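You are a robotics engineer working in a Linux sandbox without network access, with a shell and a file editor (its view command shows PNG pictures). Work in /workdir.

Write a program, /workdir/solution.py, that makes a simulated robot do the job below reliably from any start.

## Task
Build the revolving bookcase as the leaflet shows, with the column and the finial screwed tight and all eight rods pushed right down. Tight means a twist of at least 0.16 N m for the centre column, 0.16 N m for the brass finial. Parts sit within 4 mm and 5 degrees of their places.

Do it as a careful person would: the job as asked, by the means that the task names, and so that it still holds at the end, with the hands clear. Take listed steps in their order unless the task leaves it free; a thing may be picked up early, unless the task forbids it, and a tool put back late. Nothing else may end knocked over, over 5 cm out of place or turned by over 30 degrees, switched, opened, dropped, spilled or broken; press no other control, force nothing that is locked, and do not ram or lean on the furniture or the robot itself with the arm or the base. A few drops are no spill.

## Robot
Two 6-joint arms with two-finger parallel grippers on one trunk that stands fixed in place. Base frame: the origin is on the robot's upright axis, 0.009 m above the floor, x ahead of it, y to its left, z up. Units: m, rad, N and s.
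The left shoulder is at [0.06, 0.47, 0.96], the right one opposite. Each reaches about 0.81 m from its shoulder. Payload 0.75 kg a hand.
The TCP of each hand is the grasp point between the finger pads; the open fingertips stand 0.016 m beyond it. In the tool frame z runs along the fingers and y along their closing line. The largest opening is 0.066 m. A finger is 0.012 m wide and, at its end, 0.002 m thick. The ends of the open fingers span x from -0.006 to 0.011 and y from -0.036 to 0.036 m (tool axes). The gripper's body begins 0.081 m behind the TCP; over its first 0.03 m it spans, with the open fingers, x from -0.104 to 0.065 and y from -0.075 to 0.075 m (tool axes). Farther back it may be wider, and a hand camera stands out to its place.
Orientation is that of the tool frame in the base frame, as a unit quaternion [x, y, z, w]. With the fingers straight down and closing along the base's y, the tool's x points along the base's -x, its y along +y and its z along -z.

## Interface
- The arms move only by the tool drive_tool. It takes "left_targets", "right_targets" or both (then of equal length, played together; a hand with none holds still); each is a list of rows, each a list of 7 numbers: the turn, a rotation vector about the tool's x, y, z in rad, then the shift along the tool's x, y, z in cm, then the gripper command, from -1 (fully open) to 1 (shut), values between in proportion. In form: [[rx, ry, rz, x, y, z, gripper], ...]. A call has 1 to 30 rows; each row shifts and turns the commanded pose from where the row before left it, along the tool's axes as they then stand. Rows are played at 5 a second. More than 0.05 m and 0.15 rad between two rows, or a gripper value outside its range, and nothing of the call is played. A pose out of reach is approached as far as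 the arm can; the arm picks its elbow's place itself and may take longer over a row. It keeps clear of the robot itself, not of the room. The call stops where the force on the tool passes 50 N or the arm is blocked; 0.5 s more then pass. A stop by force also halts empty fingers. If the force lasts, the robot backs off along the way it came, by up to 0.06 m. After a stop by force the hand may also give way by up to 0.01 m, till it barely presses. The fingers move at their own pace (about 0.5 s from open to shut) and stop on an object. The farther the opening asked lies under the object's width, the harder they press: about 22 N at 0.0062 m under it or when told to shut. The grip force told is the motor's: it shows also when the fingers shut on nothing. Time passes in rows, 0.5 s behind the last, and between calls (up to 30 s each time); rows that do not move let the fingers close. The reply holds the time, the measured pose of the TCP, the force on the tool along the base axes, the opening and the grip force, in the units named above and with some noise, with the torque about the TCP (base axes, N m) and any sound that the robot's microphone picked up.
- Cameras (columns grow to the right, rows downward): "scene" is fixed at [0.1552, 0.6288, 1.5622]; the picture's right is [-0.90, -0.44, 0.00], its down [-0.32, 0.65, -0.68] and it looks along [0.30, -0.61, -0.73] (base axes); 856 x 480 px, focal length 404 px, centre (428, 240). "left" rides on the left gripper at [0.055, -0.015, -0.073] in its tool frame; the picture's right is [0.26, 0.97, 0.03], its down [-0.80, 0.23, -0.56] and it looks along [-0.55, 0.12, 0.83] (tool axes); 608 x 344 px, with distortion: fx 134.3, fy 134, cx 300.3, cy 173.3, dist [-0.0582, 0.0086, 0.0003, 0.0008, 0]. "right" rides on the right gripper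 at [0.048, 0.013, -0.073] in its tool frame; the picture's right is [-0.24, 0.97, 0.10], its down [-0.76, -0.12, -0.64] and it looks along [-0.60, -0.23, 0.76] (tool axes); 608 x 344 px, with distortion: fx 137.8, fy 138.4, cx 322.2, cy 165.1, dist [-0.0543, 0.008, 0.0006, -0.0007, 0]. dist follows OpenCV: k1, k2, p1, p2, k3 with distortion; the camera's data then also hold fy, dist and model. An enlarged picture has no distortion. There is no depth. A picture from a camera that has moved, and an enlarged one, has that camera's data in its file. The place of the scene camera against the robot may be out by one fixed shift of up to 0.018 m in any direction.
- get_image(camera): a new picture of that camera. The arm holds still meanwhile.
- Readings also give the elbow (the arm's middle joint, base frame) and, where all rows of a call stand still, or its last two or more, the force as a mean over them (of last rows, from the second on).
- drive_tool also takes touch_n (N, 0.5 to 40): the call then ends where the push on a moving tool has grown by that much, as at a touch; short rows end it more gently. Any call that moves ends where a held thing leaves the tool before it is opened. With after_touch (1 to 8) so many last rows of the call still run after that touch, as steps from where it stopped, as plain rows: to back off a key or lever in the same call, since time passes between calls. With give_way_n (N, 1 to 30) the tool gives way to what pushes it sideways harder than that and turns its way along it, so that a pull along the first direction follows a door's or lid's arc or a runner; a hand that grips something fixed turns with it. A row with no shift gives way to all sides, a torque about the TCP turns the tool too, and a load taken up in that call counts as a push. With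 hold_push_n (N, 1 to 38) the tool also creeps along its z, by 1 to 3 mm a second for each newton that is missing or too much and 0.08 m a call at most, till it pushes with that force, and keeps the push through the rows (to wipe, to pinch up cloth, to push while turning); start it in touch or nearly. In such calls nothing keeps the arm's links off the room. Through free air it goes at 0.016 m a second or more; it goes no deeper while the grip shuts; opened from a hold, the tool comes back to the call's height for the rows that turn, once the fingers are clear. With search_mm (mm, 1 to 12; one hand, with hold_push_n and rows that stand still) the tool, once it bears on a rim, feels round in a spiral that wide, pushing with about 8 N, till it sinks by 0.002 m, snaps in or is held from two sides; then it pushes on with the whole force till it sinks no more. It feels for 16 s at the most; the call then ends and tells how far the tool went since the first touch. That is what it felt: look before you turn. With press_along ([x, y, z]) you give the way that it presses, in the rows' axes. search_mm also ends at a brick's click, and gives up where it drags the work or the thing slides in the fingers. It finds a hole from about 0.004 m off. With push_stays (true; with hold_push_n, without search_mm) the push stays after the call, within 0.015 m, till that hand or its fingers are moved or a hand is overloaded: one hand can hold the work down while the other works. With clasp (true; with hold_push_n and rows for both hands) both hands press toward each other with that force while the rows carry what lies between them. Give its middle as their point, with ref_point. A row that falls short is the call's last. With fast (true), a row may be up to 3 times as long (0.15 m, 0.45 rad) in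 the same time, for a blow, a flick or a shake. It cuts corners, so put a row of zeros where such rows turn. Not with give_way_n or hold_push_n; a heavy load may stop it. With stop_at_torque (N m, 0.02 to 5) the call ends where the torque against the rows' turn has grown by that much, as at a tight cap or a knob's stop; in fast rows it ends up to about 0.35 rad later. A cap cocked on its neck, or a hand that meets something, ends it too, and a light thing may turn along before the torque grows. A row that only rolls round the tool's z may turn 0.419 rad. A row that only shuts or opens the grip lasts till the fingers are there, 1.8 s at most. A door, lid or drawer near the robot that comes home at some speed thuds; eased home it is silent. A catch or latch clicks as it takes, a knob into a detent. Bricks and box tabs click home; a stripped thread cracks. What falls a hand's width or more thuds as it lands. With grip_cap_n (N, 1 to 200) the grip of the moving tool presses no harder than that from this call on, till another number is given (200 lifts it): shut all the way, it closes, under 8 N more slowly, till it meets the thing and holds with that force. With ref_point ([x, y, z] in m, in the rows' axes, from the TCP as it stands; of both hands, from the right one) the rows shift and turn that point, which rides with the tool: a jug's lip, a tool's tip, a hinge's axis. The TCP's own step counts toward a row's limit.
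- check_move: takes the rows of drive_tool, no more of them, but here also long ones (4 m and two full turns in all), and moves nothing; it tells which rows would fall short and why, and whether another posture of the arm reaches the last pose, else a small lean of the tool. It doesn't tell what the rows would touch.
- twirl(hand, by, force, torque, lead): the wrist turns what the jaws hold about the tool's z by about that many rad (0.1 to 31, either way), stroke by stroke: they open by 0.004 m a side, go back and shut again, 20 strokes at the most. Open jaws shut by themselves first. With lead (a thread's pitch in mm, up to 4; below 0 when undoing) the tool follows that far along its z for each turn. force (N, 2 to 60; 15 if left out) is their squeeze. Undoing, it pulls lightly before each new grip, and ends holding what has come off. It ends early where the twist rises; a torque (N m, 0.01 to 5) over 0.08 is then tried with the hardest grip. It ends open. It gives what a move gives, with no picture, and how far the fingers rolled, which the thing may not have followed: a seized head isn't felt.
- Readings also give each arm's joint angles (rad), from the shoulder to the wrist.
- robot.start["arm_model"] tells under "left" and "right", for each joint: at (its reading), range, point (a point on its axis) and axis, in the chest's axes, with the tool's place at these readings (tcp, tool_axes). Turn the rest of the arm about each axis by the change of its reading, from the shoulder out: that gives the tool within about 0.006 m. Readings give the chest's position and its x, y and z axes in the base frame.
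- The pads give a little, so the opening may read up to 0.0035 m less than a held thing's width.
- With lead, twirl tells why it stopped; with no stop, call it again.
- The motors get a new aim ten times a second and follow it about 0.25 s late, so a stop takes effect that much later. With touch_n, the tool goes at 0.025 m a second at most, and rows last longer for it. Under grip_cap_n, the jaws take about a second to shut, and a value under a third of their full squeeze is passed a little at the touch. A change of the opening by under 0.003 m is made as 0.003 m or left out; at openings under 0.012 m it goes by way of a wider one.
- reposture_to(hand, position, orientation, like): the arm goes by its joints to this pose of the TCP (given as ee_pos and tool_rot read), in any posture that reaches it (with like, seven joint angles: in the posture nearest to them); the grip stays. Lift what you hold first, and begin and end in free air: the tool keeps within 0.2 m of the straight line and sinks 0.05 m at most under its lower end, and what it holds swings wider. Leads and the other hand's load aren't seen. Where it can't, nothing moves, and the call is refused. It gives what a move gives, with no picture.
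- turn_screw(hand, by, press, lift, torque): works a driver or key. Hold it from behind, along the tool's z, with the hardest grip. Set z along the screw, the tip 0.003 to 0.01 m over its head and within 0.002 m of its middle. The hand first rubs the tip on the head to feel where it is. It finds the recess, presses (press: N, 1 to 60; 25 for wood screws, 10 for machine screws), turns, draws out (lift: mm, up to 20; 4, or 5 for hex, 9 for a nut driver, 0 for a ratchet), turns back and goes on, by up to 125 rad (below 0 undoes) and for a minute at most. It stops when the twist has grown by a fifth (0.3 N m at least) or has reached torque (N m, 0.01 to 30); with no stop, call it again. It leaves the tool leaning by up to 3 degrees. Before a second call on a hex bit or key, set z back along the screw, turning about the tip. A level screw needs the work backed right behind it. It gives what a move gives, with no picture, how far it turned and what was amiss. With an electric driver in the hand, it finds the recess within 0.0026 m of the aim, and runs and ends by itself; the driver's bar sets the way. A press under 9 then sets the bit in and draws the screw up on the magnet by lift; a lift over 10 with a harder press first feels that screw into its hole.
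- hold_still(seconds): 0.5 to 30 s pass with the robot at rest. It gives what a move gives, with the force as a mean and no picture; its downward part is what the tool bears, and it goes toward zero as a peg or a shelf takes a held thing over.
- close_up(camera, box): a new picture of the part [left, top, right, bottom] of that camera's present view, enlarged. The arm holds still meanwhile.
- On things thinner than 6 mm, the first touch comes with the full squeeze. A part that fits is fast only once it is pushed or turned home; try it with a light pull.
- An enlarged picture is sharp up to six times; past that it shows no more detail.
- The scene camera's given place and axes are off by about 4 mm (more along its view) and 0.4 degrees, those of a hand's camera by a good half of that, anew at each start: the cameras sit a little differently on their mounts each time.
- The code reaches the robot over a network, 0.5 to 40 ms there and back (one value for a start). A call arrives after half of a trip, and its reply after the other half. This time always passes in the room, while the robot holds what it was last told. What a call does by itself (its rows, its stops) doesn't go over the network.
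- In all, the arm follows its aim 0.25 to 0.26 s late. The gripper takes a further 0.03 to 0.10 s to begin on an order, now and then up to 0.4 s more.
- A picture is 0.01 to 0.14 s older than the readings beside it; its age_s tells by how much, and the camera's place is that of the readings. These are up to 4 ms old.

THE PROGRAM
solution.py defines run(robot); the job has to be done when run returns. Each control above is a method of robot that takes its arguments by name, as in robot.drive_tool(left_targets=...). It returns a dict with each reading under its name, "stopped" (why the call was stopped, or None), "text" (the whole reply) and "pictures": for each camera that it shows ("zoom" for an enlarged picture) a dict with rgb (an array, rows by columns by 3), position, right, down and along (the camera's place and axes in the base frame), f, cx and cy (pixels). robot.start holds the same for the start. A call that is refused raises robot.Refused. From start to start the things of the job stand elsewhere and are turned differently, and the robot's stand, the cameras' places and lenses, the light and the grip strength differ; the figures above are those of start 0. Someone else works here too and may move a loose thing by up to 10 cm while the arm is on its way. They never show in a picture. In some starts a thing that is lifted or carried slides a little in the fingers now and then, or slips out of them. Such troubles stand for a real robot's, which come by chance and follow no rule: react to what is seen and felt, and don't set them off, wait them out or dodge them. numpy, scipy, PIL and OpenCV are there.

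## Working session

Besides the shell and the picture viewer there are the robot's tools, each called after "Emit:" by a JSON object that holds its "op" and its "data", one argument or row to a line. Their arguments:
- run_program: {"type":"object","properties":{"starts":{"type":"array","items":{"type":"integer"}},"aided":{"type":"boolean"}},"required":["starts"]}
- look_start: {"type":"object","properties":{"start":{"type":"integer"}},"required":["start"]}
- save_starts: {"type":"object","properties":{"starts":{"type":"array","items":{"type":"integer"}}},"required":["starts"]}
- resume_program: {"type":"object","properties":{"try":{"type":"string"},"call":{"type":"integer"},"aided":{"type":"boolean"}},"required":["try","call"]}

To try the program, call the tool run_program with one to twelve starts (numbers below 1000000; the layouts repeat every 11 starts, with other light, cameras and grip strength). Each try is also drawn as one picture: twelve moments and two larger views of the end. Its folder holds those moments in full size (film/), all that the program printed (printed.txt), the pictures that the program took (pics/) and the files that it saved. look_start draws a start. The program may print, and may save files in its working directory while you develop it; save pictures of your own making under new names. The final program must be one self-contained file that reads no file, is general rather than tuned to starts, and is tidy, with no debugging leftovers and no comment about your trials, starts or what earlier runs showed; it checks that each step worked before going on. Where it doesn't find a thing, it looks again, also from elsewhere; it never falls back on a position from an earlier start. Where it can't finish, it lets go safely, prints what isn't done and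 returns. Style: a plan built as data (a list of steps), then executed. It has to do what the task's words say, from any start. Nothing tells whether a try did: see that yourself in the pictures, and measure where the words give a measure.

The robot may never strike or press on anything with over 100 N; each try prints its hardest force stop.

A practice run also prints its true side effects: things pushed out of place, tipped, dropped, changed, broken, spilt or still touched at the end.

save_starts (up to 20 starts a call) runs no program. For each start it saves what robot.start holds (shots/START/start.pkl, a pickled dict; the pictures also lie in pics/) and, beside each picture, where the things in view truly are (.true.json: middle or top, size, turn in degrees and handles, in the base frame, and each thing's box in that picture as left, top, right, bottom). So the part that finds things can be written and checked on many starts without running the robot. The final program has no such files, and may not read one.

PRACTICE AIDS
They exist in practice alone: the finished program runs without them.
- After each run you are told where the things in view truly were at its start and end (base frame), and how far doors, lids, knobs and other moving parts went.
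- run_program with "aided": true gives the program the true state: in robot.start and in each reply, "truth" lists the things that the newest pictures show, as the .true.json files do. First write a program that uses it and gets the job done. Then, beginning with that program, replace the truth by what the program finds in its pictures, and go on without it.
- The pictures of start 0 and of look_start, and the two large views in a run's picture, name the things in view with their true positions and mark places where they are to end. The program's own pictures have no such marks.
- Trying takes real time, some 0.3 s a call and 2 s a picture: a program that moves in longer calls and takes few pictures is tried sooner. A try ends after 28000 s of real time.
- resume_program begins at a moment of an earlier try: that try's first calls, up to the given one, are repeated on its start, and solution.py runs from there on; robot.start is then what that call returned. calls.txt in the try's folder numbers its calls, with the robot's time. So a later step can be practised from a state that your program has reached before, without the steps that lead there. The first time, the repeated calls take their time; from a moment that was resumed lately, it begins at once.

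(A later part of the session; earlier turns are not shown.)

```bash
cd /workdir && sed -n 420,510p src/h_hands.py && cat src/e_arm.py
```

```text
                return
        raise Setback(f"the {part.kind} does not get tight")

    def revolve(self, parts, angle):
        """Turns the bookcase on its foot by one of the given parts."""
        hub, stages = pose(self.scene.the("foot").place), 1 + int(abs(angle) / (31 * DEG))
        arc = hub @ pose(axes=rotations(2, np.linspace(0, angle, 15 * stages + 1))) @ inverse(hub)
        choices = []
        for part, arm in itertools.product(parts, self.scene.arms):
            outward = unit(level(part.place - hub[:3, 3])) @ part.frame[:3, :3]
            handle, holds, cost = self.grips(arm, part, lambda axes: 3 * (axes[:, :, 1] @ outward) ** 2 + 300 * axes[:, 2, 1] ** 2)
            cost = cost + self.effort(arm, arc[::5, None] @ part.frame @ holds, 50 * MM).max(0)
            choices += [(Move(cost[k], arm, handle, holds[k], 0), part) for k in np.flatnonzero(np.isfinite(cost))]
        if not choices:
            raise Setback("nothing by which to turn the bookcase is within reach")
        move, part = min(choices, key=lambda choice: choice[0].cost)
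        self.seize(part, move)
        for stage in np.split(move.arm.linkage.solve(arc[1:] @ move.arm.tool.frame), stages):
            move.arm.follow(stage, 0.3)
            self.spin(angle / stages)
        self.review(move.arm)
        self.square(move.arm, move.handle, part.frame @ move.hold)
        self.let_go(move.arm, move.handle, 40 * MM)
        self.review(move.arm)

    def flank(self, part):
        """The best way to come at a partition's outer end from the side."""
        handle, holds, liking = holds_on(part, part.frame, handle=OUTER_END)
        moves = []
        for arm in self.scene.arms:
            cost = liking
            for tools in part.frame @ holds @ pose(np.outer([0, -60 * MM], EZ))[:, None]:
                cost = self.crowded(arm, tools, cost + self.effort(arm, tools, 0), 0, part, handle)
            moves.append(Move(cost.min(), arm, handle, holds[cost.argmin()], 0))
        return min(moves, key=lambda move: move.cost)

    def right(self, part):
        """Stands a leaning partition up, by shutting the fingers where its outer end belongs."""
        cost, arm, handle, hold, _ = self.flank(part)
        if not np.isfinite(cost):
            raise Setback("the leaning partition is out of reach")
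        self.employ(arm)
        arm.opening = handle.opening * MM
        self.pilot.travel(arm, part.frame @ hold @ pose(-60 * MM * EZ))
        self.confirm(part.parent, arm.camera)
        for back in (22 * MM, 0):
            arm.settle(part.frame @ hold @ pose(-back * EZ), 1.5 * MM)
        self.pinch(part, arm, handle, apply(part.frame @ hold, pad(handle)))
        self.let_go(arm, handle, 60 * MM)
        self.review(arm)

    @property
    def boards(self):
        """The boards that are on the bookcase's axis."""
        return [board for board in map(self.scene.the, ("shelf", "top")) if board.parent in self.scene.parts]

    def spin(self, angle):
        for board in self.boards:
            board.offset = board.offset @ upright(np.zeros(3), angle)

    def present(self, levers, angles, planner):
        """Revolves the bookcase, by one of the levers, to the angle at which the planner finds the best move."""
        def cost_after(angle):
            self.spin(angle)
            move = planner()
            self.spin(-angle)
            return min(move.cost if move else 99, 99) + 0.3 * abs(angle) + 0.15 * bool(angle)

        best = min(angles, key=cost_after)
        count = int(np.ceil(abs(best) / (91 * DEG)))
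        for _ in range(count):
            self.revolve(levers, best / count)

    def set_down(self, move, goal):
        """Stands the part in the hand on the table, and lets go once the table bears it."""
        arm, part = move.arm, move.arm.load
        self.pilot.travel(arm, tool_for(part, goal, 35 * MM * EZ))
        self.sight(arm)
        arm.settle(tool_for(part, goal, 8 * MM * EZ), 3 * MM, part)
        if arm.sink(tool_for(part, goal, -6 * MM * EZ), 5.0):
            raise Setback(f"nothing bears the {part.kind} here")
        self.scene.rest(part, pose(part.place, goal[:3, :3]), spread([2, 2, 0.1], [0, 0, 2]))
        self.let_go(arm, move.handle, headroom(part, move.handle))
        self.confirm(part, arm.camera)


# ---------------------------------------------------------------- cameras and arms

PLAY = np.array([2.7, 19, 6, 2, 4, 3.5]) * 1e-3
STIFFNESS = np.array([200.0, 300, 230, 80, 100, 20])
STRAIN = np.array([2.8, 8.5, 6.0])
SHOULDER, ROLL = np.eye(6)[[1, 5]]
WIDEST = 66 * MM
TREMOR = spread(0.2, 0.05)
FINGER_BALLS = MM * np.array([(3, 2, 11, 5.5), (2, 6, 0, 8), (1, 10, -14, 12), (-8, 13, -31, 12), (8, 13, -31, 12),
                              (-15, 16, -50, 13), (16, 16, -50, 13), (0, 16, -66, 16)])
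HAND_BALLS = MM * np.array([(0, y, -91, 22) for y in (-57, -28, 0, 28, 57)]
                           + [(-88, 0, -117, 32), (-40, 0, -112, 28), (0, 0, -125, 33), (0, 0, -165, 42), (0, 0, -200, 40)])


class Setback(Exception):
    """Something went wrong that another try may mend."""


def picture_frame(picture):
    return pose(picture["position"], squared_up([picture["right"], picture["down"], picture["along"]]))


class Camera(Node):
    def __init__(self, name, picture, offset, parent=None):
        super().__init__(offset, parent)
        self.name, self.gains = name, colour_cast(picture["rgb"])
        self.f, self.centre = float(picture["f"]), np.array([picture["cx"], picture["cy"]], float)
        self.size, self.barrel = np.array(picture["rgb"].shape[1::-1]), picture.get("dist", (0, 0))[:2]

    def pixels(self, points):
        local = apply(inverse(self.frame), points)
        flat = local[:, :2] / np.maximum(local[:, 2:], np.linalg.norm(local[:, :2], axis=1, keepdims=True) / 3)
        square = (flat ** 2).sum(1, keepdims=True)
        return self.centre + self.f * flat * (1 + self.barrel[0] * square + self.barrel[1] * square ** 2)

    def box(self, points, margin):
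        """The part of the picture that holds the points with a margin in metres, or None."""
        padded = (np.asarray(points)[:, None] + margin * np.r_[np.eye(3), -np.eye(3)]).reshape(-1, 3)
        pixels = self.pixels(padded).clip(np.maximum(self.centre - 1.3 * self.f, 0), np.minimum(self.centre + 1.3 * self.f, self.size))
        if np.ptp(pixels, axis=0).min() < 2:
            return None
        half = np.maximum(np.ptp(pixels, axis=0), self.size / 6) / 2
        middle = np.clip((pixels.min(0) + pixels.max(0)) / 2, half, self.size - half)
        return [int(round(v)) for v in (*(middle - half), *(middle + half))]


class Arm:
    """Drives one arm. Its joints are soft and trail their aim, so every aim leads by the play and the sag."""

    def __init__(self, robot, name, belief):
        self.robot, self.name, self.belief = robot, name, belief
        self.side = 1 if name == "left" else -1
        self.shoulder = np.array([0.06, 0.47 * self.side, 0.96])
        self.nominal = Linkage(self.shoulder)
        self.linkage = belief.add(Linkage(self.shoulder), np.r_[0.015, 0.012, 0.012, 0.04, 0.035, 0.05, spread(5, [0.3, 0.3, 0])])
        self.tool = belief.add(Node(np.eye(4), self.linkage), TREMOR)
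        picture = robot.start["pictures"][name]
        read = pose(robot.start[name + "_ee_pos"], Rotation.from_quat(robot.start[name + "_tool_rot"]).as_matrix())
        self.mount = inverse(read) @ picture_frame(picture)
        self.camera = belief.add(Camera(name, picture, self.mount, self.tool), spread(2.5, 0.3))
        self.gaze = self.mount[:3, :3] @ unit([0, -min(0.55, 95 / self.camera.f), 1])
        self.read(robot.start)
        self.aim, self.opening, self.load = self.joints, WIDEST, None

    @property
    def joints(self):
        return self.linkage.joints

    def read(self, reply):
        axes = Rotation.from_quat(reply[self.name + "_tool_rot"]).as_matrix()
        self.read_pose(pose(reply[self.name + "_ee_pos"], axes))
        self.width = float(reply[self.name + "_gripper_width"])
        self.force = np.array(reply.get(self.name + "_mean force", reply[self.name + "_ft_force"]), float)
        self.torque = np.array(reply[self.name + "_wrist_torque"], float)
        self.tool.offset = np.eye(4)
        self.belief.reset(self.tool, TREMOR)

    def read_pose(self, frame):
        joints = self.nominal.solve(frame)
        if np.isfinite(joints).all():
            self.linkage.read(joints)

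    def balls(self, joints, opening):
        """Middles and radii of spheres that cover the arm, fingers first, for rows of joints."""
        elbow, _, tool = self.linkage.chain(joints)
        one = FINGER_BALLS + [0, opening / 2, 0, 0]
        hand = np.vstack([one, one * [1, -1, 1, 1], HAND_BALLS, np.r_[self.mount[:3, 3] - 6 * MM * EZ, 15 * MM]])
        middles = np.einsum("nij,mj->nmi", tool[:, :3, :3], hand[:, :3]) + tool[:, None, :3, 3]
        wrist, share = tool[:, :3, 3] - HAND_LENGTH * tool[:, :3, 2], np.arange(6)[:, None] / 6
        links = [elbow[:, None] + share * (end - elbow)[:, None] for end in (wrist, self.shoulder)]
        return np.concatenate([middles] + links, 1), np.r_[hand[:, 3], np.full(12, 0.042)]

    def bodies(self):
        """The arm as shapes that hide things from a camera; the hand comes first."""
        tool, elbow = self.tool.frame, self.linkage.chain(self.joints)[0]
        wrist = apply(tool, -HAND_LENGTH * EZ)
        return [Body("finger", tool @ pose(EY * self.width / 2)), Body("thumb", tool @ pose(-EY * self.width / 2)), Body("palm", tool),
                Body("link", pose(wrist, swing(EZ, unit(elbow - wrist)))), Body("link", pose(self.shoulder - 0.3 * EZ)),
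                Body("link", pose(self.shoulder, swing(EZ, unit(elbow - self.shoulder))))]

    @property
    def levers(self):
        """How the tool shifts for each joint's turn."""
        return self.linkage.jacobian(self.joints, self.tool.place)[:3]

    @property
    def push(self):
        """The force with which the tool bears down, as the shoulder feels it."""
        return self.levers[:, 1] @ self.force / self.levers[2, 1]

    def follow(self, path, trust=0.6, stride=6 * MM):
        """Passes through rows of joints. Where they come to rest tells, as far as trusted, where the aim really lies."""
        if not np.isfinite(path).all():
            raise Setback("a pose is out of reach")
        firm = np.maximum(1 - 3e-3 / PLAY, 0)
        lead = np.clip((self.aim - self.joints) / PLAY, -firm, firm)
        start, before, aims = self.joints, self.joints, []
        for joints in path:
            moving = np.abs(joints - before) > 0.5e-3
            lead, before = np.where(moving, np.sign(joints - before), lead), np.where(moving, joints, before)
            aims += [start + lead * PLAY] * (not aims) + [joints + lead * PLAY]
        self.send(aims + aims[-1:] * 2, stride)
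        slack = np.where((self.joints - start) * lead > 1.5e-3, lead, np.clip((self.aim - self.joints) / PLAY, -1, 1))
        self.aim = self.aim + trust * (self.joints + slack * PLAY - self.aim)

    def send(self, aims, stride=6 * MM, sway=0.145):
        rows, frame = [], self.nominal.forward(self.aim)
        for aim in aims:
            self.aim = np.clip(aim, JOINT_RANGE[0] - [0.1, 0.1, 0.14, 0.1, 0.1, 0.06], JOINT_RANGE[1] + 0.04)
            step = gap(self.nominal.forward(self.aim), frame)
            count = 1 + int(max(norm(step[:3]) / stride, norm(step[3:]) / sway))
            for _ in range(count):
                shift, spin = (step / count).reshape(2, 3) @ frame[:3, :3]
                rows.append([float(v) for v in (*spin, *(100 * shift), np.clip(1 - 2 * self.opening / WIDEST, -1, 1))])
                frame = nudged(frame, step / count)
        for first in range(0, len(rows), 30):
            try:
                reply = self.robot.drive_tool(**{self.name + "_targets": rows[first:first + 30]})
                self.read(reply)
            except self.robot.Refused as refusal:
                reply = {"stopped": str(refusal) or "the move was refused"}
            if reply["stopped"]:
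                self.aim = self.joints
                raise Setback(reply["stopped"])

    def glide(self, goal, pace=5 * MM, free=True):
        """Moves the tool along a straight line."""
        start = self.tool.frame
        step = gap(goal, start)
        count = 1 + int(max(norm(step[:3]), 0.15 * norm(step[3:])) / pace)
        self.follow(self.linkage.solve(np.array([nudged(start, step * k / count) for k in range(1, count + 1)])), 0.6 * free)

    def miss(self, goal, point=None):
        """How far a point that rides with the tool is from where the goal would have it."""
        point = self.tool.place if point is None else point
        return apply(goal @ inverse(self.tool.frame), point) - point

    def yields(self):
        """Gives way, and tells so, if the joints bear more than friction and a carried part explain."""
        torques = np.r_[self.force, self.torque] @ self.linkage.jacobian(self.joints, self.tool.place)
        strained = (np.abs(torques[:3]) > STRAIN).any()
        if strained:
            self.ease()
        return strained

    def settle(self, goal, tolerance=2 * MM, rider=None):
        """Glides to a pose in free air and corrects until the tool, or a node that rides on it, is there."""
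        for attempt in range(6):
            self.glide(goal)
            if self.yields():
                raise Setback("the hand met something")
            if norm(self.miss(goal, rider and rider.place) * [1, 1, 0.5]) < tolerance * (1 + 0.15 * attempt):
                return

    def trim(self, rider, target, drop=0.0, tolerance=0.35 * MM):
        """Leaves the wrist still and lines a rider up so that the shoulder alone drops it onto the target."""
        for attempt in range(14):
            levers = self.linkage.jacobian(self.joints, rider.place)[:3, :3]
            turns = np.linalg.solve(levers, target + drop * levers[:, 1] / levers[2, 1] - rider.place)
            errors = np.abs(turns) * np.linalg.norm(levers - np.outer(levers[:, 1], levers[2] / levers[2, 1]), axis=0)
            wanted = errors > tolerance * (1 + 0.08 * attempt)
            rise = rider.place[2] + wanted[2] * turns[2] * levers[2, 2] - target[2] - drop
            wanted[1], turns[1] = abs(rise) > 1.5 * MM + 0.2 * drop, -rise / levers[2, 1]
            if not wanted.any() or self.yields():
                return
            self.follow([self.joints + np.r_[turns * wanted, 0, 0, 0]])

    def sink(self, goal, force=8.0, swinging=False):
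        """Goes down to a pose in short stages, or by the shoulder alone to its height; tells whether nothing stopped it."""
        calm, height = self.push, self.tool.place[2]
        while self.tool.place[2] > goal[2, 3] + 0.5 * MM:
            give = self.levers[2, 1] ** 2 / STIFFNESS[1]
            if self.push > calm + force or self.tool.place[2] - height > 12 * MM + 1.5 * force * give:
                return False
            height -= np.clip(self.tool.place[2] - goal[2, 3], 3 * give, (5 if swinging else 8) * give)
            if swinging:
                self.follow([self.joints + SHOULDER * (height - self.tool.place[2]) / self.levers[2, 1]], 0, 2 * MM)
            else:
                self.glide(shifted(goal, (height - goal[2, 3]) * EZ), 3 * MM, free=False)
        return True

    def press(self, force, roll=0.0):
        """Bears straight down, or pulls up, on something fixed, and then rolls the hand."""
        torques = -force * self.levers[2] * [0, 1, 1, 0, 0, 0]
        aim = self.joints + np.sign(torques) * PLAY + torques / STIFFNESS
        self.send([aim] + [aim + roll * ROLL] * 2, 3 * MM, 0.06)

    def ease(self):
        """Takes all strain off the joints."""
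        self.send([self.joints] * 2)

    def jaws(self, opening):
        self.opening = opening
        self.send([self.aim] * 4)
```

```bash
cd /workdir && cat src/d_kin.py src/g_plan.py && cat t6.py
```

```text
# ---------------------------------------------------------------- arm kinematics

UPPER_ARM, FOREARM, HAND_LENGTH, ELBOW_BEND = 0.30585, 0.3, 0.1998, 0.196
POINTING_DOWN = np.diag([-1.0, 1.0, -1.0])
TOOL_AT_ZERO = turn(-EY * np.pi / 2) @ POINTING_DOWN
JOINT_RANGE = np.array([[-2.4, -1.2, 0.42, -2.6, 0.3, -2.9], [2.4, 1.17, 2.6, 2.6, 2.14, 2.9]])


def rotations(axis, angles):
    """Rotation matrices about the x, y or z axis (0, 1, 2) for an array of angles."""
    out = np.zeros(np.shape(angles) + (3, 3))
    i, j = (axis + 1) % 3, (axis + 2) % 3
    out[..., axis, axis] = 1
    out[..., i, i] = out[..., j, j] = np.cos(angles)
    out[..., j, i] = np.sin(angles)
    out[..., i, j] = -np.sin(angles)
    return out


def attitude(towards, lean=0.0, roll=0.0):
    """Tool axes with the fingers pointing down, leaned towards a bearing and then rolled."""
    return rotations(2, towards) @ rotations(1, -np.asarray(lean)) @ POINTING_DOWN @ rotations(2, roll)


class Linkage(Node):
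    """An arm's geometry. Its corrections are six joint offsets and a shift and turn of its base."""

    def __init__(self, shoulder):
        super().__init__(np.eye(4))
        self.base, self.zero, self.joints = pose(shoulder), np.zeros(6), np.zeros(6)

    def chain(self, joints):
        """Elbows, joint axes and tool poses for an array of joint readings."""
        q = np.moveaxis(joints + self.zero, -1, 0)
        waist = self.base[:3, :3] @ rotations(2, q[0])
        fore = waist @ rotations(1, q[1] + q[2] - np.pi / 2)
        hand = fore @ rotations(0, q[3]) @ rotations(1, q[4])
        elbow = self.base[:3, 3] + UPPER_ARM * (waist @ rotations(1, q[1] + ELBOW_BEND))[..., 2]
        tool = np.zeros(q.shape[1:] + (4, 4))
        tool[..., :3, :3] = hand @ rotations(0, q[5]) @ TOOL_AT_ZERO
        tool[..., :3, 3] = elbow + FOREARM * fore[..., 0] + HAND_LENGTH * hand[..., 0]
        tool[..., 3, 3] = 1
        return elbow, np.stack([waist[..., 2], waist[..., 1], waist[..., 1], fore[..., 0], hand[..., 1], hand[..., 0]], -2), tool

    def forward(self, joints):
        return self.chain(joints)[2]

    def solve(self, tool):
        """Joint readings for an array of tool poses; not a number where out of reach."""
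        tool = inverse(self.base) @ tool
        x, y, z = np.moveaxis(tool[..., :3, 3] - HAND_LENGTH * tool[..., :3, 2], -1, 0)
        square = x * x + y * y + z * z
        with np.errstate(invalid="ignore"):
            lift = np.arccos((UPPER_ARM ** 2 + square - FOREARM ** 2) / (2 * UPPER_ARM * np.sqrt(square)))
            elbow = np.pi + ELBOW_BEND - np.arccos((UPPER_ARM ** 2 + FOREARM ** 2 - square) / (2 * UPPER_ARM * FOREARM))
        waist, shoulder = np.arctan2(y, x), np.arctan2(np.hypot(x, y), z) - lift - ELBOW_BEND
        fore = rotations(2, waist) @ rotations(1, shoulder + elbow - np.pi / 2)
        m = np.swapaxes(fore, -1, -2) @ tool[..., :3, :3] @ TOOL_AT_ZERO.T
        return np.stack([waist, shoulder, elbow, np.arctan2(m[..., 1, 0], -m[..., 2, 0]),
                         np.arccos(np.clip(m[..., 0, 0], -1, 1)), np.arctan2(m[..., 0, 1], m[..., 0, 2])], -1) - self.zero

    def jacobian(self, joints, point):
        elbow, axes, tool = self.chain(joints)
        pivots = np.array([self.base[:3, 3]] * 2 + [elbow] + [apply(tool, -HAND_LENGTH * EZ)] * 3)
        return np.vstack([np.cross(axes, point - pivots).T, axes.T])

    def read(self, joints):
        self.joints, self.offset = joints, self.forward(joints)

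    def motions(self, point):
        return np.hstack([self.jacobian(self.joints, point), twists(self.base, point)])

    def correct(self, step):
        self.zero = self.zero + step[:6]
        self.base = self.base @ pose(step[6:9], turn(step[9:]))
        self.read(self.joints)


# ---------------------------------------------------------------- getting around things

def awkwardness(joints):
    """A cost for rows of joints: infinite out of range, high near the limits."""
    room = np.nan_to_num(np.minimum(joints - JOINT_RANGE[0], JOINT_RANGE[1] - joints), nan=-1)
    joints = np.nan_to_num(joints)
    cost = (ramp(room, np.array([0.3, 0.15, 0.45, 0.6, 0.4, 0.15]) + [0, 0, 0, 0, -0.2, 0.3], 0) ** 2).sum(-1)
    return np.where((room < 0).any(-1), np.inf, cost + 0.15 * joints[..., 3] ** 2 + 0.04 * joints[..., 5] ** 2)


class Pilot:
    """Finds free poses and paths for the arms."""

    def __init__(self, scene):
        self.scene, self.random = scene, np.random.default_rng(1)

    def room(self, points, radii, *without):
        """The least gap between each row of spheres and the table, the platform and the parts."""
        others = [part for part in self.scene.parts if part not in without] + [self.scene.plinth]
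        return np.minimum(gaps(points, radii, others), (points[..., 2] - radii).min(1) - self.scene.height)

    def clearance(self, arm, joints, opening):
        """The least gap between the arm, with what it holds, and anything else, for each row of joints."""
        points, radii = arm.balls(joints, opening)
        if arm.load:
            tool, cargo = arm.linkage.forward(joints), skin_of(arm.load, arm.load.offset)
            points = np.concatenate([points, np.einsum("nij,mj->nmi", tool[:, :3, :3], cargo) + tool[:, None, :3, 3]], 1)
            radii = np.r_[radii, np.zeros(len(cargo))]
        other = self.scene.other(arm)
        tips = (np.linalg.norm(points - apply(other.tool.frame, -0.03 * EZ), axis=-1) - radii).min(1) - 0.065
        return np.min([tips, gaps(points, radii, other.bodies()[2:]), self.room(points, radii, arm.load)], axis=0)

    def elbow_room(self, arm, joints, opening, part):
        """The least gap for an arm whose fingers are around a part and may come close to its neighbours."""
        points, radii = arm.balls(joints, opening)
        fingers = np.arange(len(radii)) < 2 * len(FINGER_BALLS)
        return np.minimum(gaps(points[:, ~fingers], radii[~fingers], [part]), self.room(points, radii - 6 * MM * fingers, part))

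    def path(self, arm, goal, detours):
        """Joints along a path round the shoulder. Each detour is a share of the way, a height, a pull inward and a lean."""
        start, last = arm.tool.frame, arm.linkage.solve(goal)
        first, final = ((bearing(f[:3, 3] - arm.shoulder), norm((f[:3, 3] - arm.shoulder)[:2]), f[2, 3]) for f in (start, goal))
        rough = (last - arm.joints) @ [1, 0, 0, 0, 0, -1]
        twist = rough + wrap(twist_of(goal[:3, :3] @ start[:3, :3].T) - rough)
        tipping = turn_of(turn(-twist * EZ) @ goal[:3, :3] @ start[:3, :3].T)
        knots = np.array([(first[0] + share * (final[0] - first[0]), first[1] + share * (final[1] - first[1]) - pull, height, share, lean)
                          for share, height, pull, lean in [(0, first[2], 0, 0), *detours, (1, final[2], 0, 0)]])
        weights = [max(first[1], final[1]), 1, 1, 0.25 * np.hypot(twist, norm(tipping)), 0.25]
        rows = np.concatenate([np.linspace(a, b, int(np.ceil(norm((b - a) * weights) / 0.018)) + 1)[1:]
                               for a, b in zip(knots, knots[1:])] + [knots[-1:]])
        angle, radius, height, share, lean = rows.T
        outward = rotations(2, angle)
        axes = outward @ rotations(1, -lean) @ rotations(2, share * twist - angle) @ Rotation.from_rotvec(np.outer(share, tipping)).as_matrix()
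        return arm.linkage.solve(pose(level(arm.shoulder) + radius[:, None] * outward[..., 0] + np.outer(height, EZ), axes @ start[:3, :3]))

    def travel(self, arm, goal, margin=25 * MM):
        """Takes the tool, and what it holds, to a pose by a free path."""
        opening = max(arm.width, arm.opening)
        ends = np.array([arm.joints, arm.linkage.solve(goal)])
        if not np.isfinite(ends).all():
            raise Setback("a pose is out of reach")
        tight = self.clearance(arm, ends, opening)
        low, high = np.minimum(JOINT_RANGE[0], ends.min(0) - 0.01), np.maximum(JOINT_RANGE[1], ends.max(0) + 0.01)
        best, least = None, np.inf
        for path in self.routes(arm, goal):
            if ((path > low) & (path < high)).all() and np.abs(np.diff(np.r_[ends[:1], path], axis=0)).max() < 0.25:
                hand = arm.balls(np.r_[ends, path], opening)[0]
                away = np.linalg.norm(hand[2:, None] - hand[:2], axis=-1).mean(-1)
                wanted = np.minimum((tight - 2 * MM + 0.2 * away).min(1), margin)
                short = (wanted - self.clearance(arm, path, opening)).max()
                if short < least:
                    best, least = path, short
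                if short <= 0:
                    break
        if least > 0.6 * margin:
            raise Setback("no free path")
        arm.follow(best, 0.9, 40 * MM)

    def routes(self, arm, goal):
        """Paths to a pose, the plainest first. Boards are kept level."""
        heights, ends = (arm.tool.place[2], goal[2, 3]), np.array([arm.joints, arm.linkage.solve(goal)])
        most_lean = 0 if arm.load and arm.load.kind in ("shelf", "top") else 0.6
        yield self.path(arm, goal, [])
        for rise, pull in itertools.product(np.arange(0, 0.21, 0.04), (0, 0.06, 0.12)):
            yield self.path(arm, goal, [(share, max(heights) + rise, pull, 0) for share in (0, 1)])
        for count in range(500):
            shares = np.sort(np.clip(self.random.uniform([-0.2, 0, 0.7], [0.3, 1, 1.2]), 0, 1))
            rise, pull, lean = self.random.random((3, 1)) * self.random.uniform(0.2, 1, (3, 3)) * [[0.35], [0.3], [most_lean]]
            yield self.path(arm, goal, list(zip(shares, np.interp(shares, (0, 1), heights) + rise, pull - 0.04, lean)))
            if most_lean and (count > 150 or not arm.load):
                knots = ends[[0, 0, 1, 1]]
                knots[1:3] += self.random.random() * self.random.uniform([-0.3, -0.9, -0.5, -0.3, -0.5, -0.3], [0.3, 0, 0.7, 0.3, 0.5, 0.3], (2, 6))
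                yield np.concatenate([np.linspace(a, b, 2 + int(norm((b - a) * [30, 30, 25, 12, 12, 8])))[1:] for a, b in zip(knots, knots[1:])])

    def above(self, arm, rise):
        """The tool's pose raised by so much; also drawn back, where empty fingers reach in from the side or the reach calls for it."""
        tool = arm.tool.frame
        ways = [(0.7, 0, 1)] * bool(tool[2, 2] > -0.7 and not arm.load) + [*itertools.product((1, 0.7, 0.4), (0, 8 * MM), (0, 0.7)), (0, 0, 0)]
        goals = shifted(tool, np.array(ways) @ [rise * EZ, unit(level(arm.shoulder - tool[:3, 3])), -rise * level(tool[:3, 2])])
        return goals[np.argmax(np.r_[np.isfinite(awkwardness(arm.linkage.solve(goals[:-1]))), True])]

    def park(self, arm):
        """Draws the arm in over the robot's platform, where it hides least from the scene camera."""
        scene = self.scene
        spots = np.array([[x, y, scene.height] for x in (0.24, 0.34, 0.5) for y in np.arange(-0.55, 0.5, 0.05)])
        angles = -arm.side * np.array([85, 100, 115, 130]) * DEG
        goals = pose(arm.shoulder + 0.24 * rotations(2, angles)[..., 0] + 0.06 * EZ, attitude(angles))
        self.travel(arm, goals[np.argmin(self.hiding(arm, arm.linkage.solve(goals), spots) + 0.03 * np.abs(angles))])

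    def hiding(self, arm, joints, spots):
        """The share of the spots that each row of joints hides from the scene camera."""
        points, radii = arm.balls(joints, WIDEST)
        eye = self.scene.camera.place
        along = (points - eye) @ unit(spots - eye).T
        return (((points - eye) ** 2).sum(-1)[..., None] - along ** 2 < (radii[:, None] + 0.01) ** 2).any(1).mean(1)

    def gaze_poses(self, arm, point, distances, leans, rolls=(-0.6, 0.6)):
        """Random tool poses from which the hand's camera sees a point past the fingers, and their joints."""
        towards = bearing(point - arm.shoulder) + self.random.uniform(-1.1, 1.1, 1500)
        distance, lean, roll = (self.random.uniform(*span, 1500) for span in (distances, leans, rolls))
        axes = attitude(towards, lean, roll)
        goals = pose(point - distance[:, None] * (axes @ arm.gaze) - axes @ arm.mount[:3, 3], axes)
        joints = arm.linkage.solve(goals)
        usable = np.isfinite(awkwardness(joints)) & (np.linalg.norm(goals[:, :2, 3] - arm.shoulder[:2], axis=1) > 0.2)
        return goals[usable], joints[usable]

    def face(self, arm, points, goals, joints, cost, without=(), margin=35 * MM):
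        """Goes to the cheapest of the poses that is free and shows the points."""
        screens = [part for part in self.scene.parts if part not in without]
        screens += [self.scene.plinth] + [body for other in self.scene.arms if other is not arm for body in other.bodies()]
        eyes = (goals @ arm.mount)[:, :3, 3]
        blind = [cast_rays(point, unit(eyes - point), screens)[0] < np.linalg.norm(eyes - point, axis=1) for point in points]
        order = np.argsort(cost + awkwardness(joints) + 6 * np.mean(blind, axis=0))[:150]
        for index in order[self.clearance(arm, joints[order], WIDEST) > margin][:3]:
            try:
                arm.opening = WIDEST
                return self.travel(arm, goals[index], max(25 * MM, 0.7 * margin))
            except Setback as setback:
                if "path" not in str(setback):
                    raise
        raise Setback("no place to look from")

    def inspect(self, arm, part, distances=(0.18, 0.3), leans=(0.1, 0.9), rolls=(-0.6, 0.6), margin=35 * MM):
        goals, joints = self.gaze_poses(arm, part.ball()[0], distances, leans, rolls)
        self.face(arm, part.corners()[::3], goals, joints, self.random.random(len(goals)), [part], margin)

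    def watch(self, arm, points, without, berth):
        """Stands back by a berth on the arm's own side, with the points in sight of both its camera and the scene camera."""
        middle = points.mean(0)
        goals, joints = self.gaze_poses(arm, middle, (0.32, 0.56), (0.6, 1.45))
        aside = arm.side * (goals[:, 1, 3] - middle[1])
        around = np.concatenate([points + 0.06 * heading(angle) for angle in (0, 2, 4)])
        cost = 2 * self.hiding(arm, joints, around) + 40 * np.maximum(berth - aside, 0) + away(goals[:, :3, 3], middle) + 2 * goals[:, 2, 3]
        self.face(arm, points, goals, joints, cost, without, 50 * MM)

    def overlook(self, arm, spot):
        goals, joints = self.gaze_poses(arm, spot, (0.36, 0.46), (0, 0.8))
        self.face(arm, spot[None], goals, joints, -10 * goals[:, 2, 3])
from off import *
import re
for s in (198,208,199,200,201,202,203,204,205,206,207):
    r='033_start%d'%s;data=pickle.load(open('runs/%s/data.pkl'%r,'rb'));t=open('runs/%s/log.txt'%r).read()
    ns=[int(x) for x in re.findall(r'\[(\d+)\]\s+take foot',t)]
    for n in (ns[:1]+ns[10:11]):
        rows=[d for d in data if n<d['n']<n+28 and d['w']<.015][:7 if s==198 else 12]
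        L=Linkage(np.array([.06,.47*(1 if rows[0]['h']=='left' else -1),.96]))
        if s==198:
          for d in rows: print(s,d['n'],mm(L.forward(d['q'])[:3,3]),'lead',mm(L.forward(d['aim'])[:3,3]-L.forward(d['q'])[:3,3]),d['f'],mm(d['w']),np.round((d['aim']-d['q'])/DEG,1))
        else: print(s,[round(norm(d['f'][:2])) for d in rows],[round(d['f'][2]) for d in rows],max(round(1000*norm(L.forward(d['aim'])[:3,3]-L.forward(d['q'])[:3,3])) for d in rows))
```

```bash
cd /workdir && timeout 200 python3 t6.py; cat src/f_scene.py; grep -n '"foot"' -A6 src/b_shapes.py | head -40
```

```text
198 241 [ 531.1 -109.4  787. ] lead [-2.5 -0.4 -9.3] [-5.4  -3.27  1.38] 11.5 [ 0.1  1.1 -0.4 -0.1  0.3  0.1]
198 242 [ 530.  -110.   787.2] lead [-18.2  17.5  10.2] [21.   4.8 -4.4] 11.5 [ 2.2 -1.6  1.1  0.8  0.6  0.1]
198 243 [ 525.  -110.7  787.1] lead [-26.2  27.4  10.2] [21.8 -1.  -3.2] 11.5 [ 3.2 -1.5  0.9  1.6  0.8  0.2]
198 244 [ 515.6 -107.6  787.1] lead [-30.7  33.2  10. ] [21.4 -3.5 -2.6] 11.5 [ 3.8 -1.4  0.9  2.2  0.4  0.2]
198 245 [ 508.6 -103.6  787.1] lead [-39.3  39.7   9.8] [22.9 -3.4 -2.7] 11.5 [ 4.9 -1.4  0.8  2.1  0.8  0.3]
198 246 [ 503.5 -100.6  786.3] lead [ 5.1 -3.   0.8] [-5.7 -1.1 -2.4] 11.5 [-0.5 -0.  -0.1 -0.  -0.4 -0.4]
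198 258 [504.5 -99.9 786.2] lead [-2.6  0.6 -8.4] [-3.38 -3.08  0.02] 11.5 [ 0.2  0.9 -0.1 -0.  -0.2  0.1]
198 430 [434.1 -56.2 785.6] lead [-0.  -1.5 -8.6] [-4.69 -4.02  0.72] 11.5 [-0.1  1.1 -0.5  0.1  0.1  0.1]
198 431 [433.6 -55.9 785.5] lead [-20.4  15.5  -7.7] [  3.9 -10.9   0.4] 11.5 [ 2.1  0.8 -0.   1.4 -0.2  0.2]
198 432 [428.9 -50.7 786.3] lead [-22.4  27.3  12.9] [  5.2 -12.9  -3.6] 11.8 [ 2.8 -1.2 -0.2  2.3 -0.6 -0.1]
198 433 [426.1 -47.5 786.4] lead [-37.7  29.8  -8.7] [  8.7 -18.7   3. ] 11.8 [ 4.1  1.2 -0.6  2.6 -0.1  0.4]
198 434 [426.3 -47.3 786.4] lead [-50.2  40.7  -8.9] [  3.8 -26.6   6.2] 11.8 [ 5.7  1.3 -0.7  2.6 -0.5  0.3]
198 435 [426.6 -47.5 786. ] lead [-0.3  0.2  0.4] [-0.6 -0.7  1.8] 11.8 [ 0. -0.  0.  0.  0.  0.]
198 446 [427.  -47.8 786.1] lead [-0.8 -1.7 -8.8] [-4.38 -4.3   0.53] 11.5 [ 0.   1.  -0.2 -0.2 -0.   0.4]
208 [0, 19, 18, 17, 17, 13, 12, 14, 13, 13, 19, 18] [2, -4, -4, -1, -2, 0, 1, 0, 0, 0, 1, 2] 71
199 [1, 10, 9, 7, 9, 8, 0] [2, 0, -1, 0, 0, -1, -5] 17
200 [2, 12, 15, 13, 12, 10, 9, 10, 9, 5, 12, 12] [4, -2, -1, -1, -2, -2, -2, 0, -1, -3, 2, 3] 31
201 [4, 11, 11, 13, 13, 14, 13, 13, 12, 3, 4, 3] [1, 1, 2, 2, 1, 1, 1, 2, 4, -6, -7, -15] 29
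202 [10, 20, 21, 19, 19, 20, 19, 18, 19, 18, 17, 17] [1, -6, -7, -6, -6, -1, 0, -1, 0, 0, -1, -1] 34
203 [2, 12, 10, 9, 9, 8, 4, 10, 9, 10, 11, 10] [4, -1, -1, -2, -3, -3, -9, 0, 1, 1, 1, 0] 24
204 [3, 17, 19, 17, 16, 16, 16, 16, 14, 16, 5] [0, -1, 0, 0, -1, 0, 0, 0, 0, -1, -1] 30
205 [7, 19, 17, 16, 14, 13, 13, 12, 11, 12, 2] [2, -2, -2, -2, -1, 0, 0, -1, -1, -3, -2] 32
206 [8, 15, 15, 10, 11, 10, 11, 8, 10, 10, 9, 3] [1, -4, -2, -2, -2, -1, -1, -2, -1, -1, -3, -3] 28
207 [5, 8, 7, 8, 7, 7, 6, 7, 6, 1] [1, -1, -2, -3, -3, -2, -2, -2, -3, -3] 17


# ---------------------------------------------------------------- what is where

TRUSTED, FOUND = 0.55, 0.62
WORK_AREA = np.array([[0.19, -0.66], [0.71, 0.58]])
FINE_GRID = np.stack(np.meshgrid(np.arange(0.17, 0.72, 0.004), np.arange(-0.8, 0.8, 0.004), [0]), -1)[:, :, 0]
SLID = spread([12, 12, 0.3], [0, 0, 6])
SYMMETRY = {"shelf": 90, "top": 90, "rack": 180, "stand": 180, "partition": 180}
TUMBLES = {"ring": (30, (25, 90)), "finial": (20, (25, 90, 115)), "column": (12, (45, 70, 90, 110, 135)),
           "rod": (4, (40, 70, 89, 110, 140)), "partition": (10, range(0, 91, 15)),
           "shelf": (10, (10, 20, 30, 45, 60)), "top": (10, (10, 20, 30, 45, 60))}


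def stance_of(part, axes):
    """The frame with the given axes at which a part has its middle over the origin and its lowest point level with it."""
    turned = part.twin(pose(axes=axes))
    return pose(-level(turned.ball()[0]) - turned.corners()[:, 2].min() * EZ, axes)


def stances(part, fallen):
    """The ways a part may rest. One that has fallen may also lie or lean: its tumbles are a step of yaw and some tilts."""
    step, tilts = TUMBLES[part.kind] if fallen else (12, [90] * (part.kind == "column"))
    sides = [0, 90] if part.kind == "partition" else [0]
    yaws = range(0, SYMMETRY.get(part.kind, part.kind != "rod"), 10)
    angles = {*itertools.product(yaws, [0], [0]), *itertools.product(range(0, 360, step), tilts, sides)}
    return [stance_of(part, axes) for axes in Rotation.from_euler("ZXY", sorted(angles), degrees=True).as_matrix()]


def grown(mask, cells):
    return cv2.dilate(mask.astype(np.uint8), cv2.getStructuringElement(cv2.MORPH_ELLIPSE, (2 * cells + 1,) * 2)) > 0


def within(outline):
    """The cells of the fine grid that lie among some points."""
    hull = ConvexHull(outline[:, :2]).equations
    return (FINE_GRID[..., :2] @ hull[:, :2].T + hull[:, 2]).max(-1) < 0


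class Scene:
    """The estimate of the arms, the cameras and the parts, and the ways of looking at them."""

    def __init__(self, robot):
        self.robot, self.belief, self.parts = robot, Belief(), []
        self.arms = [Arm(robot, name, self.belief) for name in ("left", "right")]
        picture = robot.start["pictures"]["scene"]
        self.camera = self.belief.add(Camera("scene", picture, picture_frame(picture)), spread(10, 0.4))
        self.table = self.belief.add(Node(pose([0, 0, 0.738])), spread([0, 0, 8], 0))
        self.plinth, self.mapped = Body("plinth"), np.zeros(FINE_GRID.shape[:2], bool)

    @property
    def height(self):
        return self.table.place[2]

    def other(self, arm):
        return self.arms[arm is self.arms[0]]

    def every(self, kind):
        return [part for part in self.parts if part.kind == kind]

    def the(self, kind):
        return self.every(kind)[0]

    def put(self, part, parent, frame, deviations, about=None):
        part.size = self.belief.size
        self.belief.put(part, parent, frame, deviations, about)
        if part not in self.parts:
            self.parts.append(part)

    def rest(self, part, frame, deviations):
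        """Notes that a part rests on the table."""
        corners = part.twin(frame).corners()
        self.put(part, self.table, shifted(frame, (self.height - corners[:, 2].min()) * EZ), deviations, pose(corners.mean(0)))

    def screens(self, camera, *without):
        """All that may stand between a camera and a part."""
        robot = [body for arm in self.arms for body in arm.bodies()[:3 if camera is arm.camera else None]]
        return [part for part in self.parts if part not in without] + robot + [self.plinth]

    def view(self, camera, points, margin=10 * MM):
        """A close-up of some points, or None if they are out of the camera's sight."""
        box = camera.box(points, margin)
        if box is None:
            return None
        try:
            picture = self.robot.close_up(camera=camera.name, box=box)["pictures"]["zoom"]
        except self.robot.Refused:
            return None
        for arm in self.arms:
            if camera is arm.camera:
                arm.read_pose(picture_frame(picture) @ inverse(arm.mount))
        return View(picture, camera)

    def fit(self, view, part):
        return Fit(view, part, self.screens(view.camera, part), self.belief.sighting(part, view.camera)[1])

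    def observe(self, view, part, leeway=None):
        """Updates a part from a view, and returns the share of its edges that were found; None if it is hidden.

        The leeway (node, deviations, frame) tells what may have moved if the part is not where it was."""
        fit = view and self.fit(view, part)
        if not fit or fit.count < 14:
            return None
        if leeway and (fit.support < 0.75 or fit.surprise > 5):
            before = self.belief.covariance.copy()
            self.belief.loosen(*leeway)
            wider = self.fit(view, part)
            if wider.count >= 14 and wider.support > max(fit.support + (0.12 if fit.surprise < 5 else -0.02), TRUSTED):
                fit = wider
            else:
                self.belief.covariance = before
        if fit.support < TRUSTED + 0.2 * ramp(norm(fit.found.axis - part.axis), 1 * DEG, 2.5 * DEG) or fit.surprise > 6:
            return min(fit.support, TRUSTED - 0.01) if fit.count >= 30 else None
        self.belief.absorb(fit)
        return fit.support

    def look(self, camera, part, leeway=None):
        doubt = self.belief.doubt(part, camera, part.place)[:3].max()
        return self.observe(self.view(camera, part.corners(), 15 * MM + 2.5 * doubt), part, leeway)

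    def tiles(self, camera, area=WORK_AREA):
        """Close-ups that cover an area, each with the middles of the cells that it shows."""
        counts = np.ceil(np.ptp(area, axis=0) / 0.262).astype(int)
        xs, ys = (low + (np.arange(count) + 0.5) * (high - low) / count for low, high, count in zip(*area, counts))
        rows = [np.array([[x, y, self.height] for x in xs]) for y in ys]
        corners = np.array([[x, y, z] for x in (-0.15, 0.15) for y in (-0.22, 0.22) for z in (0, 0.12)])
        views = [(self.view(camera, (cells[:, None] + corners).reshape(-1, 3)), cells) for cells in rows]
        return [(view, cells) for view, cells in views if view]

    def resting_places(self, cell, step, supports):
        """A grid of points on the table around the middle of a cell, and on top of the supports there."""
        ticks, sky = np.arange(-0.135, 0.135, step), cell + 50 * EZ
        spots = cell + np.stack(np.meshgrid(ticks, ticks, [0]), -1).reshape(-1, 3)
        rise = 50 - cast_rays(sky, unit(spots - sky), supports)[0]
        return np.r_[spots, spots[rise > 0] + np.outer(rise[rise > 0], EZ)]

    def unease(self, body, others):
        """From 0 up, how far a body cuts into the table or the others, or lacks their support under its middle."""
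        points = skin_of(body, body.frame)
        clear = np.minimum(gaps(points[:, None], 0, others), points[:, 2] - self.height)
        props = (points[clear < max(clear.min(), 0) + 12 * MM] - body.ball()[0]) @ ANY_TURN[:, :3, 0].T
        return ramp(abs(clear.min() - 2.5 * MM), 6.5 * MM, 14.5 * MM) + ramp(-props.max(0).min(), 20 * MM, 50 * MM)

    def search(self, sought, tiles, without, fallen=False):
        """The fits of a body that rests anywhere in the tiles, each borne out by a close-up; the likeliest comes first."""
        step = np.clip(0.07 * sought.ball()[1], 3 * MM, {"stand": 6, "rod": 4}.get(sought.kind, 10) * MM)
        supports = [part for part in self.parts + [self.plinth] if fallen and part not in without]
        growth = 0.008 + np.sqrt(self.belief.covariance[0, 0])
        bodies, hits = [sought.twin(stance) for stance in stances(sought, fallen)], []
        for view, cells in tiles:
            sweep = Sweep(view, self.screens(view.camera, *without))
            for spots in (self.resting_places(cell, step, supports) for cell in cells):
                hits += [(*sweep.best(body, spots, step), view) for body in bodies]

        def refit(view, frame, reach, sway):
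            part = sought.twin(frame)
            root = np.diag(np.r_[np.zeros(6), growth])
            root[:6, :6] = twists(pose(part.ball()[0]), part.place) * (spread(reach + 2, sway) if fallen else spread([reach, reach, 0.5], [0, 0, 5]))
            return Fit(view, part, self.screens(view.camera, *without), root @ root.T)

        def merit(fit):
            return fit.support - (0.3 * self.unease(fit.found, supports) if fallen else 0)

        rough = [(score, refit(view, frame, step / MM, 5)) for score, frame, view in sorted(hits, key=lambda hit: -hit[0])[:30 if fallen else 10]]
        rough = [fit for score, fit in sorted(rough, key=lambda pair: -pair[0] - merit(pair[1])) if fit.count >= 20]
        close = []
        for fit in rough[:10 if fallen else 5]:
            if merit(fit) > max(0.35, merit(rough[0]) - 0.2) and all(norm(fit.found.place - c.body.place) > 0.012 for c in close):
                view = self.view(fit.view.camera, fit.found.corners(), 15 * MM)
                close += [max((refit(view, fit.found.frame, reach, reach) for reach in (1, 3, 5)), key=merit)] if view else []
        return sorted((fit for fit in close if fit.support > FOUND and fit.count >= 30), key=merit, reverse=True)

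    def map_table(self, camera):
        """Maps what a camera shows of the plain and unbroken surface on which the parts lie."""
        grid, eye = FINE_GRID + self.height * EZ, camera.place
        view = self.view(camera, grid.reshape(-1, 3)[::37])
        tone = np.stack(tones(cv2.GaussianBlur(view.sample(view.project(grid)), (0, 0), 0.8)), -1)
        amid, shown = within(np.concatenate([part.corners() for part in self.parts])), view.shows(view.project(grid))
        hidden = grown(np.isfinite(cast_rays(eye, unit(grid - eye).reshape(-1, 3), self.screens(camera))[0]).reshape(amid.shape), 3)
        if not (amid & shown & ~hidden).any():
            return
        plain = (np.abs(tone - np.median(tone[amid & shown & ~hidden], 0)) < [0.6, 0.1, 0.12]).all(-1) & shown
        smooth = (cv2.morphologyEx(tone, cv2.MORPH_GRADIENT, np.ones((3, 3))) < [0.13, 0.05, 0.06]).all(-1)
        patches = cv2.connectedComponents((~grown(hidden | ~plain | ~smooth, 2)).astype(np.uint8), connectivity=4)[1]
        wide = np.isin(patches, patches[~grown(patches == 0, 9)])
        surface = grown(np.isin(patches, patches[~grown(~amid, 5) | grown(amid, 14) & wide]) & (patches > 0), 2)
        self.mapped |= within(grid[surface | amid]) & (surface | amid | plain & ~hidden | grown(hidden, 2) & grown(amid, 8))

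    def free_stops(self, part, axes=np.eye(3)):
        """Frames at which a part can rest on the mapped table, clear of the others, with the given axes turned any way."""
        surface, gap = np.uint8(~grown(~self.mapped, 2)), (15 if part.kind in ("shelf", "top") else 37) * MM
        others, stops = [other for other in self.parts if other is not part], []
        for stance in ANY_TURN @ stance_of(part, axes):
            points = skin_of(part, stance)
            shadow = cv2.fillConvexPoly(np.zeros((91, 91), np.uint8), cv2.convexHull(np.int32(45.5 + points[:, :2] / 0.004)), 1)
            inside = cv2.erode(surface, shadow, borderValue=0) & (FINE_GRID[..., 0] + points[:, 0].min() - gap > 0.185)
            spots = FINE_GRID[::5, ::5][inside[::5, ::5] > 0] + self.height * EZ
            stops.append(shifted(stance, spots[gaps(spots[:, None] + points, 0, others) > gap]))
        return np.concatenate(stops)
210:    "foot": [Turned((0, 0, IRON), (80.2, 0, IRON), (80.2, 9.8, IRON), (54.7, 15.3, IRON), (22, 20.5, IRON), (22, 26, IRON),
211-                    (6, 26, STEEL), (6, 75.7, STEEL), (3.8, 77, STEEL), (3.8, 87.5, STEEL), (2.8, 88.5, STEEL), (0, 88.5, STEEL))],
212-    "ring": [Turned((6.4, 0, BRASS), (20, 0, BRASS), (21, 1, BRASS), (21, 9, BRASS), (20, 10, BRASS),
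213-                    (6.4, 10, HOLLOW), (6.4, 0, HOLLOW))],
214-    "shelf": [Block([-110, -110, 0], [110, 110, 16.5], RED, 0.6),
215-              Turned((19, 16.5, RED), (19, 39, RED), (18, 40, RED), (6.3, 40, HOLLOW), (6.3, 16.5, HOLLOW))],
216-    "column": [Turned((3.9, 12, HOLLOW), (3.9, 0, RED), (17.8, 0, RED), (17.8, 15.1, RED), (13.7, 21.5, RED),
```

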